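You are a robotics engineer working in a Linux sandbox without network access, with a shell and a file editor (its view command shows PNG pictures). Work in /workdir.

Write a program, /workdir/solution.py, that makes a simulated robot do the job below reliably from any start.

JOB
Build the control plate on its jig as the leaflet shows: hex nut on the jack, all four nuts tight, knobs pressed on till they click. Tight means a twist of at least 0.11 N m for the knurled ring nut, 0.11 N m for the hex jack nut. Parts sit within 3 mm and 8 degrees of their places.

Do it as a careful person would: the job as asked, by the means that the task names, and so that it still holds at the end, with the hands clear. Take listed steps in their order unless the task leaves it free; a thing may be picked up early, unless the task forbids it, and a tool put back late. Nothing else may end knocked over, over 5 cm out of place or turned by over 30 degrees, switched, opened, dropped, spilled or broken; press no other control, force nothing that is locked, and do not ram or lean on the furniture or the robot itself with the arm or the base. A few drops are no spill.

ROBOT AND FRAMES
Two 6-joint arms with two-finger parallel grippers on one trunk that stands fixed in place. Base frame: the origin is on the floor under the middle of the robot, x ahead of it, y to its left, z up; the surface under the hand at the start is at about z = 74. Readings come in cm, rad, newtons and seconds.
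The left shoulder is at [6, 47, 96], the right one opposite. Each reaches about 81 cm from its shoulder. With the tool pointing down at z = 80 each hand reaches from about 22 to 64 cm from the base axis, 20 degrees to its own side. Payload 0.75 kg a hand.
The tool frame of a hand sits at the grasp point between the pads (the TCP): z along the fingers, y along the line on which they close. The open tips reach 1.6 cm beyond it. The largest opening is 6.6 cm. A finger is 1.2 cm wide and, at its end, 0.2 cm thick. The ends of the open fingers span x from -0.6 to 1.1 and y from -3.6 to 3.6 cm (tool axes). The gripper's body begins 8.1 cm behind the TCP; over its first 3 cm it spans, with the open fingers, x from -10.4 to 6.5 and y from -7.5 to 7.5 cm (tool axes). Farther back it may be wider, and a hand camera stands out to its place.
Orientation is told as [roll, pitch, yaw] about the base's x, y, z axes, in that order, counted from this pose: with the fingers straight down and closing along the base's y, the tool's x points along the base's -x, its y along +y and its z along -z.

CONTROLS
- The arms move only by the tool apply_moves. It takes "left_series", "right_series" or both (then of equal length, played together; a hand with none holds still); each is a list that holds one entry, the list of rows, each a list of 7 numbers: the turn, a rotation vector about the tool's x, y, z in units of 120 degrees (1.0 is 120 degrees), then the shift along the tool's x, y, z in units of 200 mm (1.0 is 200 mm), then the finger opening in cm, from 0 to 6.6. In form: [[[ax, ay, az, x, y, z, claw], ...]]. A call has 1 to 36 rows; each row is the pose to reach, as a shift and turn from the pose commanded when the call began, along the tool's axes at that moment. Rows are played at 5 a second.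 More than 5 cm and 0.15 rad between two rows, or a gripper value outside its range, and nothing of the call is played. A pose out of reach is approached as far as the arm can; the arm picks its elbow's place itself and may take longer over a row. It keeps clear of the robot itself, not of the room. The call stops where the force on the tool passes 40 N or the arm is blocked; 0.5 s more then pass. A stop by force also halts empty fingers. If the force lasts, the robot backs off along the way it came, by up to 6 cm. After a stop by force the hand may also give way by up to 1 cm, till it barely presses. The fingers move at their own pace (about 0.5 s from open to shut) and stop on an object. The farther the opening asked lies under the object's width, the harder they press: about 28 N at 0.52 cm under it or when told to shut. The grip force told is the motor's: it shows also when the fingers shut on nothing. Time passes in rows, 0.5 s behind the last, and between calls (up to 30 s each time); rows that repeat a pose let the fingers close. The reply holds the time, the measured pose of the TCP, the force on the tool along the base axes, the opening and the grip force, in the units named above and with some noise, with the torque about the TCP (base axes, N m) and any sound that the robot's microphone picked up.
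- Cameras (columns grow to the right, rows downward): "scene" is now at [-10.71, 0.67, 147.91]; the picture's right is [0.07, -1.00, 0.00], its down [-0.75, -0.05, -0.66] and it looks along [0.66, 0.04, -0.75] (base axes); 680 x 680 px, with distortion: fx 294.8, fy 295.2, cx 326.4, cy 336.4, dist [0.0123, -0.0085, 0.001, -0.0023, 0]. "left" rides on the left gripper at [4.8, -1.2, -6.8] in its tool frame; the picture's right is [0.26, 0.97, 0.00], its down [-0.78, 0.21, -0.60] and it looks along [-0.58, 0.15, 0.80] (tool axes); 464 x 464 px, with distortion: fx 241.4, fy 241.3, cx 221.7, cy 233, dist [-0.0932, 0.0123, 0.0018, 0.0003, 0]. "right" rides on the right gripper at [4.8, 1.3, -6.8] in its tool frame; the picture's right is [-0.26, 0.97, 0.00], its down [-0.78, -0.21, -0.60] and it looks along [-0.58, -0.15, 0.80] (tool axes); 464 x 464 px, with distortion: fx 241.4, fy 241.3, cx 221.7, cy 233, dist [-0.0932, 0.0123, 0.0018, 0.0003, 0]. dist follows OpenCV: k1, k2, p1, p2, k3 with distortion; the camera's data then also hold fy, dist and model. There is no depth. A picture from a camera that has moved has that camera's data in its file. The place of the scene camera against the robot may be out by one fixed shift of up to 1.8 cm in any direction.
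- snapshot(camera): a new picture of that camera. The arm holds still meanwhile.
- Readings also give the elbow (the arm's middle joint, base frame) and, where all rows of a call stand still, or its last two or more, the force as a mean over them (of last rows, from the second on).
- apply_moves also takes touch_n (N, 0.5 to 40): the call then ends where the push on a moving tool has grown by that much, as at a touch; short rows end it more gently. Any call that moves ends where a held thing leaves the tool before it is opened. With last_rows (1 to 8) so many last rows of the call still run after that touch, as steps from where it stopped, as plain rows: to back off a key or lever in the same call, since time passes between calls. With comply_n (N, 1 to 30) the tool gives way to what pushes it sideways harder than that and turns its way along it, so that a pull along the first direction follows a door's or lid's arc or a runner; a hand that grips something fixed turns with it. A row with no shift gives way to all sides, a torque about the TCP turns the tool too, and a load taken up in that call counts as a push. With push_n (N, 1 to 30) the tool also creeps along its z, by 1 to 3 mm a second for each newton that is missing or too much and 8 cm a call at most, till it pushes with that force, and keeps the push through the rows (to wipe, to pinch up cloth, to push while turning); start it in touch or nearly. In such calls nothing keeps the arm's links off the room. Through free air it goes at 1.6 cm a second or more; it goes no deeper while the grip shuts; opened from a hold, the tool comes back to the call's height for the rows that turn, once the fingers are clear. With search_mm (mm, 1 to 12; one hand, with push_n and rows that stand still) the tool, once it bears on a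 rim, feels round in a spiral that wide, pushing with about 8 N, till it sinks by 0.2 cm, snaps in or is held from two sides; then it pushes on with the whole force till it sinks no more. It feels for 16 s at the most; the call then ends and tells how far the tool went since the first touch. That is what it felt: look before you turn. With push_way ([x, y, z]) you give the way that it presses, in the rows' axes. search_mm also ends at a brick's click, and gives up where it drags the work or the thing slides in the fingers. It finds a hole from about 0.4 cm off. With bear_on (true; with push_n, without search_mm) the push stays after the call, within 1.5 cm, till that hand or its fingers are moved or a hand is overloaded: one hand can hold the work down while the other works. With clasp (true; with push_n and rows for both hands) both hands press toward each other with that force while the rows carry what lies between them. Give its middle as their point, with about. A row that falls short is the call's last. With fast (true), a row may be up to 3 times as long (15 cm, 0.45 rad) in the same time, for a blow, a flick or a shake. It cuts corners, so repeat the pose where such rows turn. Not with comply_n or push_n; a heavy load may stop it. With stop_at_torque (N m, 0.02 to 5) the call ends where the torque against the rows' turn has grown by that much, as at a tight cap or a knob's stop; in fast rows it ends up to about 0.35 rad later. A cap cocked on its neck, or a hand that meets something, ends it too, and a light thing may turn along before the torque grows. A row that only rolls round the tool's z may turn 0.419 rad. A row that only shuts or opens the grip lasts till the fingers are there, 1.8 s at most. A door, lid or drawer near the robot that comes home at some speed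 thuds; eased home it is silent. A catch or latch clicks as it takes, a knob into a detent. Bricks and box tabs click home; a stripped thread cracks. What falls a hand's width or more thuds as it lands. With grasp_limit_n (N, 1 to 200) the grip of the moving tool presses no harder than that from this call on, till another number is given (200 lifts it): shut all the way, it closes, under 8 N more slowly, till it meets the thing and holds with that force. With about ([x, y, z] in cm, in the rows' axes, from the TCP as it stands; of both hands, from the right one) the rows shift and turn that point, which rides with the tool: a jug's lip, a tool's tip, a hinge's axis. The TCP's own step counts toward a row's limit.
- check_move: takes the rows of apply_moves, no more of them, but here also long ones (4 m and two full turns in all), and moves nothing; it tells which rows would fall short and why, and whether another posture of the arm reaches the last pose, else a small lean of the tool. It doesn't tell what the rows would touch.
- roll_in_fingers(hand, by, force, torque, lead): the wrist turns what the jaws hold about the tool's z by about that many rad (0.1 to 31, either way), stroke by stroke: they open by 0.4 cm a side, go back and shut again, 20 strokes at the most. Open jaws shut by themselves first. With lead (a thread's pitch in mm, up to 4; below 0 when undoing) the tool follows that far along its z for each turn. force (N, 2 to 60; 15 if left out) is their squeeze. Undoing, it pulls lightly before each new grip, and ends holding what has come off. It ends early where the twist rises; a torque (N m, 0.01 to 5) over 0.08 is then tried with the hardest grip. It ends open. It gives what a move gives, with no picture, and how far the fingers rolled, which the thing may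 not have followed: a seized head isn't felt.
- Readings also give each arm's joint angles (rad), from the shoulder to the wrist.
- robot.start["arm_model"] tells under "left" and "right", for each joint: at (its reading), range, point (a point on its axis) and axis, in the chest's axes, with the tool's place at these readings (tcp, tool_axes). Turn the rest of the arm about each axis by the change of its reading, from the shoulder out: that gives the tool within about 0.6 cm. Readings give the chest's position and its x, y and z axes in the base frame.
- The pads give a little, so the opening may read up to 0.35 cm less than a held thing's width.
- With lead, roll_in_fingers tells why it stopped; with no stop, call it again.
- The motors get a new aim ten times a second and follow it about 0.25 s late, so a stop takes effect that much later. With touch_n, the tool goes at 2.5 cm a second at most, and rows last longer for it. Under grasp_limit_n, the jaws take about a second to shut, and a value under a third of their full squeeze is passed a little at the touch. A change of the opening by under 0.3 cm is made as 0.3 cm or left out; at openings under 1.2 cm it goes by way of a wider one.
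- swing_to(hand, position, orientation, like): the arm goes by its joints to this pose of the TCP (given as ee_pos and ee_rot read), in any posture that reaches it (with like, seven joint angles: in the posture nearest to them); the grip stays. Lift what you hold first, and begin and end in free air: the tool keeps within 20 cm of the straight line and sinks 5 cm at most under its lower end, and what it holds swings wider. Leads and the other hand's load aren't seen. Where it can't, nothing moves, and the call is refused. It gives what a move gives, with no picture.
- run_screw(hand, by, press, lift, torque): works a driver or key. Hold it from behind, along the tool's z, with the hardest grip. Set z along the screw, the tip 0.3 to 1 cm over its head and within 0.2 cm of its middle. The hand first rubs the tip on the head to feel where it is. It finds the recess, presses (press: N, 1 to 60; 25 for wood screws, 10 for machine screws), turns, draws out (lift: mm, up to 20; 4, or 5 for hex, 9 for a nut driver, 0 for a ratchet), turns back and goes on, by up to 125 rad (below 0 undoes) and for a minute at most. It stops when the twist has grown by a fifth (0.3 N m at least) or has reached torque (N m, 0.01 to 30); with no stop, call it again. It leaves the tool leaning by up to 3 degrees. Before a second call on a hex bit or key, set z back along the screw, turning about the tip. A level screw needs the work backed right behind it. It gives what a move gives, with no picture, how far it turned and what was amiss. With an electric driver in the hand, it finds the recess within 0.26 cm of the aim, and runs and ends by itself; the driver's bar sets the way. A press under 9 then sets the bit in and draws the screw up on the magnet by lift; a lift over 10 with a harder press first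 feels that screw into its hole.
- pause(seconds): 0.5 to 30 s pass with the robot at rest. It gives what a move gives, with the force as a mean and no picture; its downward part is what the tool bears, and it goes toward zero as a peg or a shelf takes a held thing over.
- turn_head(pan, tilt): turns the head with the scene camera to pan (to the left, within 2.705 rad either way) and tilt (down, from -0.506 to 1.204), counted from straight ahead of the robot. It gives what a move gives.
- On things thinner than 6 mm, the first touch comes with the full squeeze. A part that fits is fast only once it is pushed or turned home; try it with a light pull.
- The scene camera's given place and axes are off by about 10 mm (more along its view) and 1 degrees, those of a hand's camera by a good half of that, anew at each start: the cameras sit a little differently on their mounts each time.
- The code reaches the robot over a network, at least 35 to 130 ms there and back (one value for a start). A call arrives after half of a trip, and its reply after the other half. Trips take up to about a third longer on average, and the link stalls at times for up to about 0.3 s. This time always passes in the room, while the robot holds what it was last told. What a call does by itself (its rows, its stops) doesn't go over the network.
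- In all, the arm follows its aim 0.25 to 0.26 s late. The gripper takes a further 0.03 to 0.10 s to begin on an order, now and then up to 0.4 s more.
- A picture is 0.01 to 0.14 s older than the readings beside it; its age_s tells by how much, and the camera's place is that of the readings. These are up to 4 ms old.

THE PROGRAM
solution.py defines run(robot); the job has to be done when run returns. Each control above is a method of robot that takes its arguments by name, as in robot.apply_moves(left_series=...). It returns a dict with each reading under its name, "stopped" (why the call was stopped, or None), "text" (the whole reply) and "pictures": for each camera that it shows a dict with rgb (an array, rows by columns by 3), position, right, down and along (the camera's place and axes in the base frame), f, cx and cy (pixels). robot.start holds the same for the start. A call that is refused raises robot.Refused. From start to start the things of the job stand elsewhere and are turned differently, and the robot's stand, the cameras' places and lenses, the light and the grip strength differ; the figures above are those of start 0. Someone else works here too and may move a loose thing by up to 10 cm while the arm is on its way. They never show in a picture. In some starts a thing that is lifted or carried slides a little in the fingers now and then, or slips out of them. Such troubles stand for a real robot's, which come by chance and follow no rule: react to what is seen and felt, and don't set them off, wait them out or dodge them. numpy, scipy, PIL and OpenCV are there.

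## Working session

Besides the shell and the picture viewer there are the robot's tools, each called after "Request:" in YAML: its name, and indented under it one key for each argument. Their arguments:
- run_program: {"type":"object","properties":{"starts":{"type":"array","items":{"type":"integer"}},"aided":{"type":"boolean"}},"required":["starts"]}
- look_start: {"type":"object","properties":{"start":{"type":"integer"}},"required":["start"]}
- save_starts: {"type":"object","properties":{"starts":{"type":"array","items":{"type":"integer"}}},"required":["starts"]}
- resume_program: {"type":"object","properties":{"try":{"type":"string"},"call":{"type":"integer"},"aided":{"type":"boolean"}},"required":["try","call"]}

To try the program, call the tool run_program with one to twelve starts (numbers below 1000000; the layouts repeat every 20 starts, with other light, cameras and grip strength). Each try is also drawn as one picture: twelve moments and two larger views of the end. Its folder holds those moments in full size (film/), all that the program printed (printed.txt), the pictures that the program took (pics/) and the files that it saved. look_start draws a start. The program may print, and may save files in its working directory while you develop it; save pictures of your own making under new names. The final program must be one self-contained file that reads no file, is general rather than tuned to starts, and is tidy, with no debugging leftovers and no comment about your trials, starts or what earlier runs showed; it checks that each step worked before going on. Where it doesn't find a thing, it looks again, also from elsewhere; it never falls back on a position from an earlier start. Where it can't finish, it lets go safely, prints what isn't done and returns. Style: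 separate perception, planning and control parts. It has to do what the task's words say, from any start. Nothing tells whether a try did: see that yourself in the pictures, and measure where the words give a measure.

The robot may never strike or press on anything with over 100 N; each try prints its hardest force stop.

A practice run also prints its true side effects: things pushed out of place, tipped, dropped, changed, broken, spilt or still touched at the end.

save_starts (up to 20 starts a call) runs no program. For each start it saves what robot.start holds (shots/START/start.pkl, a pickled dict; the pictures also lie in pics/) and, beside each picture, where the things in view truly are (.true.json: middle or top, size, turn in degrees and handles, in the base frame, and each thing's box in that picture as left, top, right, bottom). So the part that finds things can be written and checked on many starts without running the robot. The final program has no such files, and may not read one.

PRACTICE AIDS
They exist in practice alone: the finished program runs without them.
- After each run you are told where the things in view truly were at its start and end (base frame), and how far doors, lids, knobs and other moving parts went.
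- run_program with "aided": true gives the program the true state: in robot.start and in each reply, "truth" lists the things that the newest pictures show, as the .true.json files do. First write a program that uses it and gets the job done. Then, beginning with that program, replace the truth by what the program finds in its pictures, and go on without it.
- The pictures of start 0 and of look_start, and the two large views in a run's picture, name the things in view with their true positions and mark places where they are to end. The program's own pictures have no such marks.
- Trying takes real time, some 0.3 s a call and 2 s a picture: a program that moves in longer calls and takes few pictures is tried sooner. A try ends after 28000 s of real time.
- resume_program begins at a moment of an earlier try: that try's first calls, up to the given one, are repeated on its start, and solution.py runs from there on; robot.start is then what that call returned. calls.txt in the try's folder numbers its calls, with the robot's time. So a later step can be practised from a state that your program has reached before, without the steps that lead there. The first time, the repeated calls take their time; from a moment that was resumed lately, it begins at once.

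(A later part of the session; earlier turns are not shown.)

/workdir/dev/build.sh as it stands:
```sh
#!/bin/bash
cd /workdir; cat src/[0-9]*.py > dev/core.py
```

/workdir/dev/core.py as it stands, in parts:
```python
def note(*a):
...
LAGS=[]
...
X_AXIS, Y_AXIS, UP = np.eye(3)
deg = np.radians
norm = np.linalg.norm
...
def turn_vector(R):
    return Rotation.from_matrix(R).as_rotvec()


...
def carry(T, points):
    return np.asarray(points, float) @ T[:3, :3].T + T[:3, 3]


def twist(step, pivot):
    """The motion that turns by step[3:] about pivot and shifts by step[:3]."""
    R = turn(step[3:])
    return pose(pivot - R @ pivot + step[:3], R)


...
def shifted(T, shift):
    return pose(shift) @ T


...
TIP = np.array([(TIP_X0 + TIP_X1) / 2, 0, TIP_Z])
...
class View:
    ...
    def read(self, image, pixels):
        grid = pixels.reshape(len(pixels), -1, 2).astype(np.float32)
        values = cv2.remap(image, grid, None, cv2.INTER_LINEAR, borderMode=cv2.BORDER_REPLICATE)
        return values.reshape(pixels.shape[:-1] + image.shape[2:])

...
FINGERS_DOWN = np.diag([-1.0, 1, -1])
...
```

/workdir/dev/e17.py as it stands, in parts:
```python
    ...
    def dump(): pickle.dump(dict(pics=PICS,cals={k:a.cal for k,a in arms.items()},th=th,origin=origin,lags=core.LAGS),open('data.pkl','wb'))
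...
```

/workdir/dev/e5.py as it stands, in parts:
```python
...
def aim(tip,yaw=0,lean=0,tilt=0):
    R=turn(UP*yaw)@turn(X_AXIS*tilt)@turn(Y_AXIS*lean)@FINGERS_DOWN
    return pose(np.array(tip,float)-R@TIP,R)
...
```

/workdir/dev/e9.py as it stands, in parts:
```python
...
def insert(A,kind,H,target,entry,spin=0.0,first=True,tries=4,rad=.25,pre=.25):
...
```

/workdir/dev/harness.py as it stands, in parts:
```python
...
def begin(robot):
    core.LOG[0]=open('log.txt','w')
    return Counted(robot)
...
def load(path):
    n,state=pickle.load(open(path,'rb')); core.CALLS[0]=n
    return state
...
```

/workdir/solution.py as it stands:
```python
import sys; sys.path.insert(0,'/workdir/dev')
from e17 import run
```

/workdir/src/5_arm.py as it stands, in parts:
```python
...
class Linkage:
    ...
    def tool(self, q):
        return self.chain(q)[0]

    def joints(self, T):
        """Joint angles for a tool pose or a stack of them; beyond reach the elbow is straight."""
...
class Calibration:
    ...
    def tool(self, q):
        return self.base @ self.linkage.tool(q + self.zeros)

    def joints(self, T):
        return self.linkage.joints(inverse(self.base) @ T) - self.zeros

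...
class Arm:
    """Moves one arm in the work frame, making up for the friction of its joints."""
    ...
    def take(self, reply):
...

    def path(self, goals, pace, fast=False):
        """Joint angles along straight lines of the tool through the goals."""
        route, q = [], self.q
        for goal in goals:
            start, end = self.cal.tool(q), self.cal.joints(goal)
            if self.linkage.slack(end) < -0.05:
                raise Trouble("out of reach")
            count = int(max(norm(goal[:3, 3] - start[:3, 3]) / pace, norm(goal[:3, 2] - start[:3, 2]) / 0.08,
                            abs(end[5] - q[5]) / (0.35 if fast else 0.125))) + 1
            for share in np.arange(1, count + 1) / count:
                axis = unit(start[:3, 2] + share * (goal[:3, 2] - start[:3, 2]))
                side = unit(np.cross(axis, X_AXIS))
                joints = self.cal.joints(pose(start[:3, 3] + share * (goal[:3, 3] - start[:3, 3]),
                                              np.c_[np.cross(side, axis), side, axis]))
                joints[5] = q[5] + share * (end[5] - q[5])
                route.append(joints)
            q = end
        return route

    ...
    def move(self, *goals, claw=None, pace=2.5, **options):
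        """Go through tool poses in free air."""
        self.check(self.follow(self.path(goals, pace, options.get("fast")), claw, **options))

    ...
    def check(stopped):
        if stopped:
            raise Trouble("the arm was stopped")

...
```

```bash
cd /workdir; grep -A8 real runs/024_start2/log.txt | head -12 | cut -c1-170; for s in 2 14 29; do echo == $s; grep -v "station\|fingers" runs/024_start$s/log.txt | grep -v "^root\|^USER\|^[a-z]* *[0-9]" | cut -c1-200; done; grep -h "grip\|lifted\|seen" runs/024_start{6,7,11,16,23}/log.txt | cut -c1-60 | paste - - -
```

```text
[69] real 71.605 77.700 USER       PID %CPU %MEM    VSZ   RSS TTY      STAT START   TIME COMMAND
[71] station right 0.953 0.511 391.730 [ 0.04  -0.003  0.001  0.002 -0.     0.001]
[71] seen 0.000 0.674 [  6.361 -17.634   0.502]
[75] at [-0.272 -0.198  0.415]
--
[88] real 95.618 100.200
== 2
[0] jig 0.818
[7] jig 0.865
[7] found [49.187 -4.374 73.976] -0.003
[20] zeros [-0.415 -0.081  0.227  2.508 -1.694 -1.137] base [50.819 -4.484 73.919]
[49] jig 0.849
[49] found [50.259 -4.647 74.   ] -0.058
[61] zeros [-0.804 -0.433  0.413  0.572  0.765 -3.435] base [50.148 -5.464 74.135]
[69] CHECKPOINT cal
[69] real 71.605 77.700 USER       PID %CPU %MEM    VSZ   RSS TTY      STAT START   TIME COMMAND
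[71] seen 0.000 0.674 [  6.361 -17.634   0.502]
[75] at [-0.272 -0.198  0.415]
[76] down [-0.057 -0.234  0.419] [-7.3 -4.   3.8] [ 1.549 -3.577 -7.114 12.285 13.32  -3.716]
[77] down [ 0.043 -0.233  0.32 ] [-8.1 -5.3  6.3] [ 1.47  -4.809 -7.878 12.301 15.298 -3.799]
[78] down [ 0.144 -0.232  0.32 ] [-10.1  -4.7   7. ] [ 1.39  -6.219 -8.643 12.318 17.455 -3.885]
[79] grip 1.660 [ 1.889 -0.052  0.088]
[81] lifted 1.660
[82] inhand 0.585 [ 0.012  0.003  0.003  0.006 -0.006 -0.   ] at [  6.442 -17.626   3.064] 0.657 -0.161
[88] real 95.618 100.200
== 14
[0] jig 0.972
[7] jig 0.822
[7] found [40.774  1.947 73.995] -0.041
[19] zeros [ 0.105 -0.113  0.019 -2.764 -2.036 -1.998] base [40.064 -0.687 73.884]
[46] jig 0.788
[46] found [39.792  1.292 74.003] -0.035
[58] zeros [ 0.704 -0.197  0.415 -1.897  1.55  -1.532] base [39.218 -0.014 74.098]
[68] CHECKPOINT cal
[68] real 70.897 77.700 USER       PID %CPU %MEM    VSZ   RSS TTY      STAT START   TIME COMMAND
[70] seen 0.000 0.676 [  1.704 -17.786   0.502]
[75] at [-0.016  0.516  1.593]
[76] down [-0.016  0.516  1.493] [-2.7 -1.5  3.9] [  0.289 -13.969   0.315   0.162   3.967  -2.437]
[77] down [-0.217  0.122  0.696] [-5.9 -4.6  5.5] [ -0.13  -15.428   2.378   0.318   3.381  -5.037]
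[78] down [-0.018  0.124  0.596] [-5.4 -3.6  8.2] [ -0.408 -17.019   1.618   0.305   5.705  -5.314]
[79] grip 1.690 [0.176 0.565 0.671]
[81] lifted 1.690
[82] inhand 0.617 [ 0.014  0.01   0.004  0.005 -0.003  0.   ] at [  1.809 -17.753   3.534] 0.602 0.011
[89] seen 0.000 0.684 [  6.142 -17.747   0.501]
[93] at [-0.013  0.016  0.606]
[94] down [0.086 0.017 0.607] [-5.2 -3.9  1. ] [-1.619 -4.092 -6.733 -3.1    7.303  2.37 ]
[95] down [0.187 0.117 0.507] [-5.6 -4.   3.4] [-1.576 -5.529 -7.515 -3.128  9.494  2.423]
[96] down [0.322 0.122 0.504] [-6.6 -5.4  4.7] [-1.185 -8.204 -6.191 -4.695  9.235  3.728]
[97] grip 1.670 [0.521 0.025 0.505]
[99] lifted 1.670
[100] inhand 0.593 [ 0.019  0.004  0.003  0.007 -0.004 -0.   ] at [  6.234 -17.697   3.344] 0.614 -0.105
[110] seen 0.000 0.661 [ 10.933 -17.33    0.501]
[115] at [-0.36   0.389  0.587]
[116] down [-0.361  0.389  0.487] [-8.1 -6.3  5.2] [-1.396 -8.734 -7.755 -1.445  2.935 -0.804]
[117] down [-0.264  0.39   0.487] [-2.8 -1.8  6.7] [ -1.489 -10.34   -8.291  -1.499   5.031   0.128]
[118] down [-0.263  0.489  0.487] [-0.2 -1.   9.5] [ -1.334 -12.023  -8.67   -1.527   7.068   0.294]
[119] grip 1.690 [0.144 0.93  0.461]
[121] lifted 1.670
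[122] inhand 0.679 [-0.003  0.011  0.001  0.002 -0.003 -0.   ] at [ 10.886 -17.307   3.445] 0.086 -0.082
[127] TEXT right stopped in row 3 (right hand): the held thing left the tool; the commanded pose is now the measured one ["right joints allow a turn about the tool's z of: [4.014, -2.094]", 'stopped i
== 29
[0] jig 0.955
[7] jig 0.859
[7] found [44.772  3.677 74.013] 0.006
[19] zeros [-0.27   0.21  -0.127  1.569  1.23  -0.231] base [44.75   5.221 74.048]
[46] jig 0.842
[46] found [45.485  4.054 74.003] 0.024
[59] zeros [-0.345 -0.135 -0.172  2.503  0.17   0.345] base [44.684  5.456 73.997]
[69] CHECKPOINT cal
[69] real 76.110 78.600 USER       PID %CPU %MEM    VSZ   RSS TTY      STAT START   TIME COMMAND
[71] seen 0.000 0.703 [  2.466 -17.473   0.5  ]
[75] at [-0.111 -0.209  0.796]
[76] down [ 0.13  -0.122  0.786] [-7.1 -7.   3.8] [-0.281 -6.754 -6.717 -0.081 14.263 -0.406]
[77] down [ 0.23  -0.121  0.786] [-6.8 -7.9  6.8] [-0.401 -8.319 -7.27  -0.041 16.353 -0.545]
[78] down [0.959 0.667 0.779] [-10.   -9.9   6.1] [  0.315  -7.399 -12.812  -1.352  19.448   0.62 ]
[79] grip 1.670 [0.351 0.68  0.589]
[81] lifted 1.670
[82] inhand 0.630 [ 0.011  0.009  0.007  0.012 -0.002 -0.   ] at [  2.539 -17.482   3.261] 1.143 -0.413
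[89] seen -8.000 0.810 [ 10.457 -17.9     0.501]
[92] at [0.162 0.455 1.285]
[93] down [0.263 0.355 1.184] [-4.2 -2.1  2.2] [  0.609   2.348 -22.834   7.623  18.256  -1.654]
[94] down [0.363 0.356 0.985] [-3.7 -2.2  5. ] [  0.514   1.554 -23.975   7.585  20.178  -1.728]
[95] down [0.462 0.356 0.885] [-3.5 -2.6  5.8] [  0.419   0.59  -25.117   7.541  22.272  -1.788]
[96] grip 1.630 [1.754 0.781 0.979]
[98] TEXT right stopped in row 3 (right hand): the held thing left the tool; the commanded pose is now the measured one ["right joints allow a turn about the tool's z of: [4.014, -1.92]", 'stopped in 
[71] seen 0.000 0.575 [ -2.766 -17.858   0.501]	[80] grip 1.680 [1.364 1.443 0.703]	[82] lifted 1.680
[90] seen 0.000 0.674 [  2.65  -17.502   0.501]	[99] grip 1.640 [-0.439 -0.172  0.595]	[101] lifted 1.640
[70] seen 0.000 0.692 [ -2.866 -17.753   0.503]	[78] grip 1.650 [0.046 0.247 0.105]	[80] lifted 1.650
[89] seen 0.000 0.735 [  6.286 -17.921   0.503]	[97] grip 1.670 [ 0.166  0.164 -0.126]	[99] lifted 1.670
[112] seen 0.000 0.740 [ 10.781 -17.816   0.502]	[124] grip 1.690 [2.156 0.7   0.029]	[126] lifted 1.690
[71] seen 0.000 0.792 [ 10.184 -17.337   0.501]	[83] grip 1.650 [ 1.698 -0.24   0.132]	[85] lifted 1.650
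[70] seen 0.000 0.538 [ -2.843 -17.506   0.501]	[82] grip 1.660 [-1.733  1.382  0.14 ]	[84] lifted 1.660
[95] seen 0.000 0.645 [  1.356 -17.342   0.503]	[105] grip 1.690 [0.246 1.479 0.258]	[107] lifted 1.690
[120] seen 0.000 0.673 [  6.916 -17.384   0.502]	[129] grip 1.670 [-1.132  0.702  0.176]	[131] lifted 1.670
[144] seen -4.000 0.776 [ 10.748 -17.436   0.501]	[156] grip 1.660 [0.516 0.252 0.559]	[158] lifted 1.660
[71] seen 0.000 0.645 [  2.021 -17.827   0.501]	[83] grip 1.670 [-0.176 -0.489  0.206]	[85] lifted 1.670
[93] seen 0.000 0.761 [  6.468 -18.079   0.501]	[105] grip 1.650 [ 0.386 -0.265  0.297]	[107] lifted 1.650
```

```bash
cd /workdir; cat > dev/t11.py <<'E'
import sys,pickle,glob
sys.path.insert(0,'/workdir/dev')
from harness import *
np.set_printoptions(precision=1,suppress=True,linewidth=220)
for f in sorted(glob.glob('runs/024_*/data.pkl')):
    D=pickle.load(open(f,'rb'))
    for side in('left','right'):
        L=[l for l in D['lags'] if l[0]==side]; lk=D['cals'][side].linkage
        out=[]
        for j in range(6):
            for h in(1,-1):
                v=np.array([(l[2][j]-l[3][j])*1e3 for l in L if l[4][j]==h and abs(l[2][j]-l[1][j])>.02])
                out.append(f'{np.median(v):5.1f}±{v.std():3.1f}' if len(v) else '   -     ')
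        print(f[9:16],side[0],' | '.join(a+' '+b for a,b in zip(out[::2],out[1::2])))
D=pickle.load(open('runs/024_start16/data.pkl','rb'))
for l in D['lags']:
    if l[0]=='right' and abs(l[2][1]-l[1][1])>.01: print(l[4].astype(int),round(norm((lk.tool(l[2])[:3,3]-lk.shoulder)[:2])),(l[2]-l[3])*1e3,(l[2]-l[1])*1e2,l[6])
E
python3 dev/t11.py | head -50
```

```text
start11 l  -2.1±2.1   0.8±1.6 |  -9.5±2.9  15.8±6.5 |  -4.1±8.4  -1.0±10.3 |  -3.2±2.3   5.3±0.8 |  -1.0±6.7   6.1±5.5 |   1.1±4.5  -1.1±3.8
start11 r  -3.6±2.5   4.1±3.1 |  -4.7±4.0  27.6±7.2 |  -9.4±5.6   2.1±8.2 |  -6.5±2.0  -3.0±1.2 |  -1.3±5.7   5.7±4.1 |  -2.0±2.4   9.3±3.5
start14 l   0.1±3.8   2.8±2.0 |  -5.7±6.6  22.8±11.8 |  -4.0±9.0  -4.5±10.9 |  -4.2±2.9  -3.1±3.5 |   6.0±8.7   5.7±3.5 |  -1.1±4.7   4.9±5.0
start14 r  -3.9±4.3   5.6±2.3 |  -7.0±2.6  28.3±4.7 |  -3.2±2.0   3.0±7.2 | -11.0±2.7  -8.9±4.0 |  -1.1±6.2   3.7±5.5 |   0.1±3.3   8.3±4.1
start16 l  -2.0±4.0   3.8±1.4 | -12.4±4.6  22.1±7.5 |  -7.0±3.3   3.9±7.9 |  -3.4±1.9  -5.0±3.4 |  -4.8±4.2   3.2±5.4 |  -0.9±4.9   2.3±5.5
start16 r  -0.7±2.7   0.6±2.3 |  -6.4±6.3  38.6±12.7 | -12.4±10.9 -16.2±14.0 |  -1.8±3.4   3.5±1.3 |   6.1±8.6  12.7±6.9 |  -3.6±3.6  -1.1±2.9
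start2/ l  -2.3±3.0   2.1±2.8 | -10.5±6.5  26.4±18.2 |  -8.5±10.7   6.5±12.7 |  -5.1±1.5   0.6±1.6 |  -2.2±9.4   5.2±5.2 |  -4.7±3.3   6.0±3.3
start2/ r  -3.9±1.3   1.3±1.2 | -11.4±5.4  37.9±11.5 |  -9.7±4.6  11.6±12.0 |   5.1±0.5  14.5±4.7 |  -5.7±5.2  10.9±4.3 |  -7.0±1.9  -1.4±3.1
start23 l  -2.2±2.2   2.8±0.9 |  -7.1±3.8  28.1±5.9 |  -4.9±4.1   6.9±6.3 |  -5.9±1.3  -4.4±4.0 |  -3.1±5.1   2.6±2.8 |  -6.4±6.6   7.3±1.4
start23 r  -3.1±1.1   2.9±0.6 |  -3.5±4.0  35.2±8.1 | -10.2±2.8  -5.6±7.4 |  -0.3±2.1   3.7±1.4 |   2.1±3.5  10.3±3.8 |  -3.3±2.6   0.1±2.1
start29 l  -2.2±1.4   2.8±3.5 |  -6.1±3.9  25.5±7.4 | -10.1±2.4   3.4±8.3 |  -3.8±1.5  -6.9±6.5 |  -0.6±4.6   7.2±1.8 |  -1.1±4.7   5.5±6.1
start29 r  -1.7±1.0   2.0±1.7 |  -5.4±3.9  25.9±14.5 |  -8.6±10.5  -2.1±8.3 |  -3.1±2.4  -0.7±0.8 |   1.8±3.2  10.4±7.0 |  -1.7±2.9   6.3±3.0
start6/ l  -1.7±2.9   2.5±1.1 |  -8.1±3.3  22.5±7.0 |  -6.8±3.3   5.0±5.9 |  -6.1±4.2  -1.0±5.8 |  -1.7±4.7   3.5±4.1 |  -0.7±3.4   7.3±5.0
start6/ r  -2.3±1.1   2.6±1.8 |  -4.1±4.8  40.2±10.5 |  -9.3±6.7  -6.4±5.3 |  -0.3±3.5   2.9±3.1 |   6.7±4.6   6.3±4.6 |   2.1±3.4   2.7±3.0
start7/ l  -1.9±2.6   2.8±2.3 | -11.7±5.0  17.1±7.1 |  -3.7±4.3   4.6±7.6 |   1.4±4.3  -2.9±4.2 |  -2.2±5.7   6.3±5.1 |  -3.1±3.9  13.1±7.0
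start7/ r  -2.8±1.2   2.7±2.1 | -11.4±4.9  27.0±7.8 |  -5.5±6.2   7.1±10.0 |   0.8±3.7  -2.0±4.1 |  -3.1±5.8   4.0±3.2 |  -4.9±2.8  -1.7±4.2
[-1 -1  1  1 -1 -1] 24 [-3.5  5.4 -9.4  5.4 10.3 -3.3] [-43.4 -68.8  94.    0.8 -28.7 -95.8] [7.  4.1 2.2]
[ 1  1 -1 -1  1  1] 62 [ 1.5 -5.9  0.5 -0.5  6.   3.3] [  57.6  125.1 -158.    -1.2    9.3    5.4] [-10.8 -18.2  -4.2]
[-1  1 -1  1  1  1] 61 [ 0.7 -2.  -9.1 -5.4  8.8 -4.4] [-11.    3.1   0.2  23.6  -0.9 108.5] [-7.9 -8.8  0.2]
[ 1 -1  1 -1 -1 -1] 59 [ -3.   37.5 -18.2   4.7  18.2  -4.2] [  22.7  -19.3   49.6  -58.7  -49.2 -200.9] [ 7.5 13.  -2.5]
[-1  1 -1  1  1 -1] 60 [ 1.  -8.1  2.6 -0.2  5.1  2.3] [ -10.4    8.6  -30.    34.7   32.4 -269.9] [ -8.8 -13.2  -0.5]
[-1  1 -1  1  1  1] 62 [  4.3   4.1 -19.7  -8.2  15.3   2.5] [ -9.9  17.8 -26.6  22.9  16.7 109. ] [-12.9 -16.1  -1. ]
[ 1 -1  1  1  1  1] 53 [ 0.9 27.1  4.3 -6.5 -9.2  3.8] [  7.4 -32.   21.6  -0.2  31.6   0.7] [ 9.3 15.   1.3]
[-1  1 -1  1 -1 -1] 61 [  1.7   7.8 -27.3   0.8  27.3   2.8] [-24.5  13.2 -22.1   0.8 -17.2  -0.3] [-13.7 -13.6  -3.3]
[ 1 -1  1 -1 -1 -1] 52 [ -3.1  39.6 -32.8   0.9  21.3  -0.2] [  1.1  -8.1  49.1  -0.7 -15.1  -0.4] [10.5 11.5 -1.4]
[-1  1 -1  1  1 -1] 58 [ -3.9   0.6 -19.   -1.3  14.5  -5.7] [-10.8  22.9 -45.6   0.4  22.5  -0.7] [-15.3 -12.7  -0.6]
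[ 1  1  1 -1 -1 -1] 50 [ -5.8 -15.9  -5.4   0.9  10.5  -1.1] [ 16.2 -21.9  61.9  -0.2 -40.7 -65.8] [1.  1.8 3.6]
[ 1  1 -1  1 -1 -1] 50 [ -3.9 -14.2   1.3  -2.8   4.4   0.3] [ 0.2  3.  -0.   0.1 -2.8 -0. ] [-0.6 -2.1  2.9]
[ 0 -1 -1  0  1  0] 50 [-2.2 31.2  1.4  2.5  0.6 -6.5] [-0.3 -5.9  0.   0.4  5.7 -0.4] [-0.2 -0.9 -5.2]
[-1  1 -1 -1 -1  1] 50 [ 0.7 -9.7  0.6  6.3  5.  -6.6] [ 0.   4.7 -0.2 -0.1 -4.4 -0.2] [-6.5 -6.1  2.7]
[ 0 -1 -1  0  1  0] 50 [-1.3 32.4  1.4  0.6  1.5 -0.9] [-0.1 -9.  -1.3 -0.  10.5  0.2] [-1.6 -2.3 -5.3]
[-1  1  1 -1 -1 -1] 53 [ 0.4 -9.  -8.   4.7  4.7 -3.4] [ -5.9  14.  -15.7  -0.2   0.2  -6.2] [-3.  -4.2  2.4]
[ 0  1 -1 -1 -1  1] 53 [  0.6  -1.1 -13.5   0.8  14.   -1.2] [ 0.   3.3 -2.2 -0.4 -0.9  0.4] [-4.2 -5.3  2.1]
[ 0 -1 -1  0  1  0] 53 [-1.  40.3 -7.2  3.1  6.1 -3.6] [-0.1 -4.5 -0.9  0.1  6.2  0.1] [ 3.3  3.  -4.7]
[ 1  1  1 -1 -1  1] 53 [ -3.3  -8.2 -13.8   4.9  12.7  -0.4] [ 0.1  2.2  1.9 -0.4 -5.6  0.2] [2.2 2.1 4.1]
[ 0 -1 -1  0  1 -1] 53 [ 1.6 30.8  4.1  1.3  2.4  1.4] [ 0.2 -9.1 -0.9  0.3 10.1  0.2] [-1.8 -1.3 -5.8]
[-1  1  1  1 -1 -1] 57 [ -0.4  -6.4 -12.4   0.1  18.1  -1.1] [ -7.9  21.4 -30.8   0.6  11.   -8.1] [-7.5 -7.5  2.6]
[ 1  1  1 -1 -1  0] 57 [ -3.8  -2.8 -12.3   3.5  18.7  -2.1] [ 0.   2.4  0.1 -0.3 -2.3 -0.1] [-9.5 -9.6  3.4]
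[ 0 -1 -1  0  1  0] 57 [ -1.1  44.1 -10.1   2.7   8.7  -0.4] [-0.1 -3.7 -1.7 -0.1  6.2  0.6] [-1.5 -2.2 -4.2]
[-1  1  1  1 -1  0] 57 [  0.6  -8.2 -19.1   0.7  14.2  -0.9] [-0.2  2.2  0.8  0.5 -5.1 -0. ] [ 8.   7.1 10.1]
[ 0 -1 -1  0  1  0] 57 [  0.9  57.5 -38.7   1.3  27.9   2.7] [ 0.1 -5.6 -5.8  0.  12.2 -0.4] [-2.6 -2.9 -3.8]
[-1  1  1  1 -1 -1] 60 [  1.8   2.2 -26.    0.8  26.4   4.2] [ -6.5  13.6 -16.4   5.3  -1.7  -7.6] [-5.2 -3.1  2.8]
[ 0 -1 -1 -1  1  1] 60 [ -1.   50.8 -23.2   5.1  13.8   0.9] [-0.1 -3.7 -2.6  0.   6.1  0.6] [-2.5 -3.1 -5.2]
[ 1  1  1 -1 -1 -1] 60 [ -1.5 -12.1 -12.4   7.3  10.7   4.5] [ 0.5  2.2  2.5 -0.2 -4.8 -0.3] [4.3 2.2 5.5]
[ 0 -1 -1 -1  1  1] 60 [ 1.4 45.1 -7.9  5.4  9.4  1.7] [-0.2 -7.  -2.8 -0.1 10.   0.6] [-1.2 -1.1 -5.1]
```

```bash
cd /workdir; cat > dev/t11.py <<'E'
import sys,pickle,glob
sys.path.insert(0,'/workdir/dev')
from harness import *
from scipy.optimize import least_squares
np.set_printoptions(precision=1,suppress=True,linewidth=220)
for f in sorted(glob.glob('runs/024_*/data.pkl')):
    D=pickle.load(open(f,'rb'))
    for side in('left','right'):
        L=[l for l in D['lags'] if l[0]==side]; lk=D['cals'][side].linkage
        O=np.array([lk.tool(l[3]) for l in L]); Q=np.array([l[2] for l in L]); Hd=np.array([l[4]*(abs(l[2]-l[1])>.02) for l in L]); p0=lk.tool(L[0][1])[:3,3]
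        lever=np.array([norm((lk.tool(q)[:3,3]-lk.shoulder)[:2]) for q in Q])/55
        def res(x,show=False):
            e=(Q-lk.joints(twist(x*[1,1,1,.01,.01,.01],p0)@O))*1e3; r=[]; out=[]
            for j in range(6):
                for h in(1,-1):
                    m=Hd[:,j]==h; v=e[m,j]; w=lever[m] if j==1 else np.ones(m.sum())
                    if len(v): c=v@w/(w@w); r+=list(v-c*w); out.append(f'{c:5.1f}±{(v-c*w).std():3.1f}')
                    else: out.append('    -    ')
            return out if show else np.r_[r,x]
        x=least_squares(res,np.zeros(6),loss='soft_l1',f_scale=3).x; out=res(x,True)
        print(f[14:16],side[0],' | '.join(a+' '+b for a,b in zip(out[::2],out[1::2])),x*10,turn_vector(FINGERS_DOWN@lk.tool(L[0][1])[:3,:3].T)*1e3)
E
python3 dev/t11.py | head -50
```

```text
11 l  -2.5±2.4   0.1±1.7 |  -4.4±2.7  30.4±1.2 |   0.9±6.2  17.2±9.6 |  -8.2±2.8   1.7±0.5 |  -3.6±6.1   3.4±4.2 |  -2.5±3.9   1.0±3.5 [  1.4  -1.1   6.7 -10.7 -11.2  -0.3] [-14.   -9.    2.1]
11 r  -4.8±1.7   1.5±2.5 |  -0.5±3.3  43.0±3.8 |   1.5±4.7  17.9±7.9 |  -0.4±1.8   5.5±1.4 |  -5.2±5.1   2.4±3.4 |  -7.9±2.5   0.8±3.0 [  0.5   1.8   4.    4.8 -12.6  -0.4] [ 3. -9. -1.]
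14 l  -2.9±3.6   1.0±1.7 |   6.6±4.0  45.2±5.3 |   8.8±7.3  22.0±4.3 | -16.5±2.3 -13.9±3.1 |  -4.1±3.7   2.0±2.2 |  -1.7±4.8   8.3±5.5 [  2.5  -0.8  10.6 -16.2 -25.9  -0.6] [-10.  -7.   0.]
14 r  -0.5±3.7   5.9±2.6 | -15.0±2.6  23.9±2.5 |  -1.3±3.1  10.5±6.8 |   3.5±2.5   8.3±0.2 |   0.7±5.8   6.5±4.4 |  -2.5±2.3   4.1±1.6 [ 2.4 -0.4 -0.9 -8.8 -9.5  0.7] [ 4. -7. -3.]
16 l   1.5±3.9   7.4±1.7 |  -4.0±3.5  43.1±3.3 | -13.5±2.6  -3.8±4.8 |   3.0±2.6   8.3±1.8 |   2.6±3.5   9.9±4.9 |  -0.7±3.9   4.6±2.8 [-2.4 -0.5  1.2 -9.5  0.6  0.9] [-9. -7.  0.]
16 r   3.5±1.4   6.0±2.0 |   4.2±4.7  48.4±6.6 |  -4.7±11.6   0.7±11.9 |   5.0±3.0  11.2±0.9 |  -3.9±7.3   2.7±6.5 |   2.4±4.1   4.3±3.1 [  2.4  -2.1   7.    1.7 -12.1   1.4] [ 9. -7. -0.]
2/ l  -0.0±1.4   5.6±3.1 |  13.0±5.7  65.7±3.3 |  -1.1±9.7  17.3±10.4 |  -0.8±0.8   5.7±2.8 |  -5.3±9.2   1.3±2.3 |  -3.1±2.7   7.6±4.1 [ -2.1  -0.2  14.  -26.9 -16.4   0.8] [-11.  -7.   0.]
2/ r  -6.5±1.2  -0.6±1.5 | -12.1±3.4  35.3±5.4 | -10.1±4.6  10.4±9.9 | -10.8±0.8  -0.4±4.8 |   4.5±4.9  18.2±3.3 |  -6.3±1.1   0.2±4.4 [-0.7  1.1  0.4 15.1  5.4 -0.4] [10. -5. -2.]
23 l  -3.0±1.0   2.5±0.5 |  -0.1±3.1  41.2±3.0 |  -4.9±4.1  10.1±5.3 |   0.2±1.1   5.9±0.2 |  -0.1±4.7   6.4±2.5 |  -6.8±3.6   2.2±1.9 [ -0.3   0.9   4.6 -15.1  -4.8  -0.1] [-11.  -5.   2.]
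23 r  -2.7±1.1   3.2±0.6 |   2.2±2.2  45.2±3.3 |   0.9±2.8  14.6±4.3 |   2.2±2.1   5.6±0.8 |  -7.5±3.0   0.4±4.1 |  -5.0±2.6   1.1±3.1 [ 0.6  0.2  5.6  5.8 -8.6  0.1] [ 7. -7. -0.]
29 l  -1.6±1.8   3.6±2.1 |   8.2±4.1  51.2±2.6 | -10.3±1.4   4.5±7.8 |  -0.1±0.7   3.7±3.3 |   0.4±4.1   8.6±2.0 |  -1.9±3.6   5.8±3.7 [ -1.7   0.9   6.7 -16.8  -9.4   0.3] [-9. -9.  0.]
29 r  -0.4±0.8   4.4±1.7 |   2.6±3.7  40.3±6.7 | -14.0±10.8   0.7±7.1 |   5.7±1.6  11.4±2.5 |   1.8±2.5  13.4±6.9 |  -1.2±2.5   4.9±2.9 [  1.7  -1.5   4.5   0.2 -14.2   1. ] [ 9. -8. -2.]
6/ l  -1.6±1.9   2.4±1.0 |   6.0±2.2  50.0±3.3 |   2.8±3.5  18.6±3.6 |  -3.2±1.8   5.7±3.4 |  -6.1±3.0  -1.1±3.9 |  -3.1±2.1   3.8±3.3 [  0.5  -0.8   8.9 -17.1 -12.8   0. ] [-11.  -7.   0.]
6/ r  -4.0±1.3   1.3±1.3 |   5.8±4.0  50.4±1.7 |   2.7±4.0  12.3±5.1 |  -5.7±3.4  -2.2±3.1 |  -3.1±4.1  -1.8±3.2 |  -2.0±3.7   4.1±2.0 [-0.9  0.1  8.3 16.1 -6.5 -0.3] [ 9. -7. -3.]
7/ l  -3.0±1.1   1.4±2.2 |   5.8±3.5  50.4±1.7 |   5.2±3.7  19.2±4.0 |  -2.6±5.0   2.3±0.2 |  -5.0±3.3   3.7±4.2 |  -4.4±3.0   3.4±4.0 [  1.1  -0.6  11.1 -22.3 -17.5  -0.2] [-11.  -7.   0.]
7/ r  -2.0±1.3   4.0±2.1 |  -1.5±4.9  39.0±3.2 |  -0.5±5.5  11.6±10.6 |  -0.4±4.1   1.6±3.0 |  -3.1±5.5   4.4±2.7 |  -3.0±2.7   2.1±3.2 [ 0.4 -0.6  5.1 10.  -9.2  0.3] [10. -7. -1.]
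```

```bash
cd /workdir; python3 - <<'E'
p='/workdir/src/5_arm.py'; s=open(p).read()
s=s.replace('''    def path(self, goals''','''    def swing(self, q):
        """Go to joint angles by an absolute order, so that the commanded pose is known exactly."""
        T = self.linkage.tool(q)
        angles = Rotation.from_matrix(T[:3, :3] @ FINGERS_DOWN).as_euler("xyz")
        reply = self.robot.swing_to(hand=self.side, position=T[:3, 3].tolist(), orientation=angles.tolist())
        self.take(reply)
        self.order, self.play_used = (self.q if reply["stopped"] else q).copy(), np.full(6, 0.5)
        self.check(reply["stopped"])

    def path(self, goals''',1)
open(p,'w').write(s)
E
dev/build.sh; cat > dev/e18.py <<'E'
from harness import *
from e5 import aim
def run(robot):
    robot=begin(robot); arms={k:Arm(robot,k) for k in('left','right')}
    for k,A in arms.items():
        s=1 if k=='left' else -1; t=A.reply['time_s']
        A.swing(A.cal.joints(aim((27,36*s,96),deg(-30*s)))); note(A.reply['text'][-200:],(A.q-A.order)*1e3)
    rng=np.random.default_rng(1)
    for k,A in arms.items():
        s=1 if k=='left' else -1
        for i in range(9):
            r=[35,45,50,55,57,58.5,59.3,59.8,60.1][i]; h=-s*rng.uniform(.3,.9); yaw=h+rng.uniform(-1.5,1.5)
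            G=aim((6+r*np.cos(h),47*s+r*np.sin(h),81),yaw); G[:2,3]=carry(G,TIP)[:2]
            A.linkage.slack=lambda q:1
            for dz,pace in((2.5,2.5),(1,.8),(0,.5),(1,.8),(0,.5)):
                A.move(shifted(G,UP*dz),pace=pace); ja=np.array(A.reply[k+'_joint angles'])
                note(k[0],r,dz,'miss',(A.tool[:3,3]-G[:3,3]-UP*dz)*10,'lag',np.round((A.q-A.order)*1e3),core.LAGS[-1][4].astype(int),'bend',A.q[2],ja[3]-A.q[2])
        A.move(aim((27,36*s,96),deg(-30*s)),pace=4)
    pickle.dump(core.LAGS,open('lags.pkl','wb'))
E
sed -i 's/e17/e18/' solution.py
```

```text
(no output)
```

Request:
run_program:
  starts: [5]

```text
start 5: the program ran to its end; ended at 157 s after 94 calls; force stops 0; side effects: none; picture: runs/025_start5/film.png
truly, at the start (base frame, cm): control pot middle [43.0, 10.6, 75.6], turned -76.0 degrees; control pot middle [45.6, -11.7, 75.6], turned 96.0 degrees; control pot middle [48.0, 3.9, 75.6], turned -167.0 degrees; jack socket middle [46.8, -16.7, 75.5], turned 35.0 degrees; bare control plate middle [52.0, -10.0, 75.8], turned -90.0 degrees; brass washer middle [37.4, -25.9, 75.7], turned 90.0 degrees; brass washer middle [41.8, -25.9, 75.7], turned 90.0 degrees; brass washer middle [46.2, -25.9, 75.7], turned 90.0 degrees; brass washer middle [50.6, -25.9, 75.7], turned 90.0 degrees; knurled ring nut middle [37.4, -31.5, 75.8], turned 90.0 degrees; knurled ring nut middle [41.8, -31.5, 75.8], turned 90.0 degrees; knurled ring nut middle [46.2, -31.5, 75.8], turned 90.0 degrees; hex jack nut middle [50.6, -31.5, 75.8], turned 90.0 degrees; cream dome knob middle [44.4, 18.9, 74.9], turned 32.0 degrees; cream dome knob middle [32.0, -7.0, 74.9], turned 24.0 degrees; cream dome knob middle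 [47.2, -5.8, 74.9], turned -28.0 degrees
truly, at the end (base frame, cm): control pot middle [43.0, 10.6, 75.6], turned -76.0 degrees; control pot middle [45.6, -11.7, 75.6], turned 96.0 degrees; control pot middle [48.0, 3.9, 75.6], turned -167.0 degrees; jack socket middle [46.8, -16.7, 75.5], turned 35.0 degrees; bare control plate middle [52.0, -10.0, 75.8], turned -90.0 degrees; brass washer middle [37.4, -25.9, 75.7], turned 90.0 degrees; brass washer middle [41.8, -25.9, 75.7], turned 90.0 degrees; brass washer middle [46.2, -25.9, 75.7], turned 90.0 degrees; brass washer middle [50.6, -25.9, 75.7], turned 90.0 degrees; knurled ring nut middle [37.4, -31.5, 75.8], turned 90.0 degrees; knurled ring nut middle [41.8, -31.5, 75.8], turned 90.0 degrees; knurled ring nut middle [46.2, -31.5, 75.8], turned 90.0 degrees; hex jack nut middle [50.6, -31.5, 75.8], turned 90.0 degrees; cream dome knob middle [44.4, 18.9, 74.9], turned 32.0 degrees; cream dome knob middle [32.0, -7.0, 74.9], turned 24.0 degrees; cream dome knob middle [47.2, -5.8, 74.9], turned -28.0 degrees
```

```bash
cd /workdir; head -20 runs/025_start5/log.txt | tail -14 | cut -c1-150; grep " r " runs/025_start5/log.txt | cut -c1-150; head -4 runs/025_start5/calls.txt
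```

```text
right_elbow: [2.61, -48.81, 126.3]
chest position: [-0.0, -0.02, 96.0]
chest axes: [[1.0, 0.0, 0.0], [0.0, 1.0, 0.0], [0.0, 0.0, 1.0]]
head pan, tilt: [-0.178, 0.908] [ 1.725 25.804 -3.201 -1.062  5.378  3.641]
[3] l 35 2.500 miss [-2.058  2.369 -3.4  ] lag [ 6. -0. 12. -1.  3.  9.] [-1  1 -1 -1 -1 -1] bend 1.871 0.195
[4] l 35 1 miss [-2.558  2.169 -1.8  ] lag [ 5. -2. -2. -4.  7.  4.] [-1  1  1  1 -1 -1] bend 1.885 0.195
[5] l 35 0 miss [-1.858  0.169 -1.3  ] lag [ 1. -0. -3. -2.  6. -4.] [-1  1  1  1 -1  0] bend 1.889 0.197
[6] l 35 1 miss [-2.558  0.269 -2.4  ] lag [-5. 36. 11.  1. -2. -9.] [ 1 -1 -1 -1  1  1] bend 1.882 0.195
[7] l 35 0 miss [-1.458  0.269 -1.5  ] lag [-4.  1. -1. -0.  2. -4.] [ 1  1  1  0 -1  1] bend 1.891 0.195
[8] l 45 2.500 miss [-2.406  1.225 -2.8  ] lag [ -4.  -2.  21.   1. -12.   2.] [ 1  1 -1  1  1  1] bend 1.437 0.195
[9] l 45 1 miss [ 3.394 -0.675  0.3  ] lag [-4.  6.  8.  4.  8. -1.] [ 1  1  0 -1 -1 -1] bend 1.423 0.195
[10] l 45 0 miss [-0.406  0.825 -1.3  ] lag [-4.  4. -2.  5.  3. -5.] [ 0  1  1 -1 -1  1] bend 1.447 0.197
[11] l 45 1 miss [-1.006  1.125 -3.7  ] lag [-2. 43. 12.  1. -4. -2.] [ 0 -1 -1 -1  1  1] bend 1.437 0.195
[12] l 45 0 miss [-0.506 -0.775  0.4  ] lag [ 1.  4. -6. -1.  9. -0.] [-1  1  1  1 -1 -1] bend 1.442 0.195
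[49] r 35 2.500 miss [-3.485 -0.978 -3.3  ] lag [  2.  -3.  15.   1.   1. -12.] [-1  1 -1  1 -1  1] bend 1.874 0.196
[50] r 35 1 miss [-2.985 -2.178 -2.6  ] lag [-1. -1. -2.  5.  7. -8.] [ 0  1  1 -1 -1  1] bend 1.884 0.195
[51] r 35 0 miss [-2.585 -1.078 -2.7  ] lag [-1.  3. -2.  0.  7. -1.] [ 1  1  1 -1 -1  1] bend 1.889 0.197
[52] r 35 1 miss [-0.685 -0.778 -3.   ] lag [ 1. 42.  6. -3. -0.  7.] [-1 -1 -1  1  1 -1] bend 1.875 0.197
[53] r 35 0 miss [-0.785 -0.878 -2.1  ] lag [-2.  7. -5. -3.  7.  5.] [ 1  1  1  1 -1 -1] bend 1.885 0.195
[54] r 45 2.500 miss [-2.093 -1.709 -1.9  ] lag [-2.  2. 20. -0. -9.  7.] [ 1  1 -1  1  1 -1] bend 1.435 0.197
[55] r 45 1 miss [-1.193 -1.909 -2.1  ] lag [-2.  3.  3. -1.  2.  6.] [ 0  1  1 -1 -1 -1] bend 1.443 0.196
[56] r 45 0 miss [-0.093  0.391 -1.   ] lag [-1.  4.  4. -3.  0.  1.] [ 0  1  0  1 -1 -1] bend 1.444 0.195
[57] r 45 1 miss [-1.593 -0.609 -2.6  ] lag [ 3. 42. 13. -1. -2. -2.] [-1 -1 -1  1  1  1] bend 1.437 0.197
[58] r 45 0 miss [-0.393  0.091 -0.8  ] lag [ 2.  6. -3.  3.  3.  1.] [-1  1  1 -1 -1 -1] bend 1.443 0.198
[59] r 50 2.500 miss [-0.66   0.057  0.2  ] lag [ 4.  7.  8. -2.  4.  8.] [-1  1 -1 -1  1 -1] bend 1.148 0.196
[60] r 50 1 miss [-0.76  -0.643 -0.3  ] lag [ 3.  5.  0. -4.  3.  8.] [-1  1  1  1 -1 -1] bend 1.169 0.199
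[61] r 50 0 miss [-0.66  -0.543 -0.7  ] lag [ 3.  5.  1. -4.  3.  9.] [ 0  1  1  1 -1 -1] bend 1.177 0.198
[62] r 50 1 miss [-0.76  -0.343 -5.3  ] lag [ 4. 50. 11. -4. -5. 10.] [ 0 -1 -1  1  1 -1] bend 1.167 0.196
[63] r 50 0 miss [-0.26  -0.043 -1.4  ] lag [ 2.  7. -0.  1.  2. -2.] [-1  1  1  1 -1 -1] bend 1.175 0.197
[64] r 55 2.500 miss [-0.606 -0.651 -0.6  ] lag [-2.  8. 10.  1.  2. -4.] [ 1  1 -1 -1  1  1] bend 0.804 0.198
[65] r 55 1 miss [-0.906 -0.951  0.2  ] lag [-1.  4.  5. -2.  4. -3.] [ 0  1  1  0 -1  0] bend 0.828 0.198
[66] r 55 0 miss [-0.306 -0.251 -1.6  ] lag [ 3. 10. -3. -4.  7.  5.] [-1  1  1  1 -1 -1] bend 0.829 0.199
[67] r 55 1 miss [-0.206 -0.651 -5.4  ] lag [ 2. 56.  7. -3. -1.  4.] [-1 -1 -1  1  1  0] bend 0.820 0.198
[68] r 55 0 miss [0.694 0.449 0.8  ] lag [  3.  14. -15.  -3.  17.  -0.] [ 0  1  1  0 -1  1] bend 0.819 0.199
[69] r 57 2.500 miss [-0.237  0.117  1.1  ] lag [ 1. 11.  8.  3.  3. -5.] [-1  1 -1  1  1  1] bend 0.615 0.197
[70] r 57 1 miss [-0.337 -0.783  0.   ] lag [-2. 10. -3.  1. 10. -2.] [ 1  1  1 -1 -1  1] bend 0.642 0.198
[71] r 57 0 miss [-0.737 -0.683  0.   ] lag [-2.  8.  0.  1.  9.  4.] [ 1  1  1  0 -1 -1] bend 0.657 0.195
[72] r 57 1 miss [ 0.263  1.017 -2.1  ] lag [-1. 56.  3.  1. -1. -4.] [ 0 -1 -1  0  1  1] bend 0.634 0.199
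[73] r 57 0 miss [0.263 0.417 1.9  ] lag [ 3.  4.  1. -1.  5. -4.] [-1  1  1  0 -1  1] bend 0.656 0.196
[74] r 58.500 2.500 miss [-0.539  2.436 -1.4  ] lag [ 7.  7. 10. -1. -6.  5.] [-1  1 -1  1  1 -1] bend 0.430 0.198
[75] r 58.500 1 miss [0.761 1.736 3.3  ] lag [ 6. -3.  7. -0. -3.  3.] [-1  1  1  0 -1  0] bend 0.468 0.197
[76] r 58.500 0 miss [-0.139  0.236 -1.2  ] lag [ 6. -1. 11. -1. -6. -4.] [-1  1  1  0 -1  1] bend 0.487 0.199
[77] r 58.500 1 miss [ 0.061 -1.964 -0.5  ] lag [  2.  46.  24.  -1. -13.  -3.] [-1 -1 -1  0  1  1] bend 0.476 0.198
[78] r 58.500 0 miss [3.061 0.636 1.5  ] lag [-2.  8.  3. -4.  6.  4.] [ 1  1  0  0 -1  0] bend 0.454 0.199
[79] r 59.300 2.500 miss [-0.573  0.264 -2.4  ] lag [-1. 14.  3. -1.  1. -5.] [ 1  1 -1  1  1  1] bend 0.269 0.192
[80] r 59.300 1 miss [1.127 0.464 2.6  ] lag [  3.  57. -20.   0.  18.  -2.] [-1 -1  1  0 -1  1] bend 0.299 0.204
[81] r 59.300 0 miss [2.627 1.164 6.9  ] lag [ -3.  52. -21.   1.  16.   2.] [ 1 -1  1 -1 -1 -1] bend 0.327 0.204
[82] r 59.300 1 miss [ 0.327 -0.636 -1.   ] lag [-3. 52. 15.  1. -7. -6.] [ 1 -1 -1  0  1  1] bend 0.328 0.199
[83] r 59.300 0 miss [1.127 0.864 1.3  ] lag [ -1.  21. -32.  -2.  24.  -5.] [ 1  1  1  0 -1  1] bend 0.321 0.204
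[84] r 59.800 2.500 miss [-0.401 -0.065  3.1  ] lag [ -2.  -2.  35.   1. -14.   2.] [ 1  1 -1  1  1 -1] bend 0.132 0.203
[85] r 59.800 1 miss [-1.001  0.335 -4.8  ] lag [ -0.  17. -10.  -1.  11.   1.] [ 0  1  1 -1 -1  1] bend 0.199 0.195
[86] r 59.800 0 miss [ 0.299 -0.265 -0.5  ] lag [  4.  53. -10.  -3.  12.   7.] [-1 -1  1  1 -1 -1] bend 0.234 0.195
[87] r 59.800 1 miss [ 1.399 -0.365  2.9  ] lag [  3.  44.  27.  -3. -16.   8.] [ 0  0 -1  1  1 -1] bend 0.208 0.200
[88] r 59.800 0 miss [-1.101 -1.265 -4.2  ] lag [ -2.  -7.  46.  -1. -23.   1.] [ 1  1  1  1 -1 -1] bend 0.289 0.201
[89] r 60.100 2.500 miss [-1.296 -1.676 -2.7  ] lag [  3. -47. 141.   2. -78.   7.] [-1  1 -1 -1  1 -1] bend 0.121 0.204
[90] r 60.100 1 miss [-0.896 -1.576  2.1  ] lag [ -2. -40. 106.  -3. -48.   2.] [ 1  1 -1 -1  1 -1] bend 0.082 0.204
[91] r 60.100 0 miss [-2.296 -1.276 -8.7  ] lag [ -2. -13.  48.  -1. -22.  -6.] [ 0  1  1  1 -1  1] bend 0.176 0.206
[92] r 60.100 1 miss [-2.196 -1.076 -3.3  ] lag [ -1. -25.  79.  -3. -37.  -5.] [ 0  1 -1  0  1  1] bend 0.049 0.216
[93] r 60.100 0 miss [ 3.604  1.224 17.9  ] lag [  2.  62. -78.  -2.  47.  -2.] [-1 -1  1  1 -1  1] bend 0.045 0.205
1 2.2 s swing_to
2 3.7 s swing_to
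3 6.9 s apply_moves
4 8.0 s apply_moves
```

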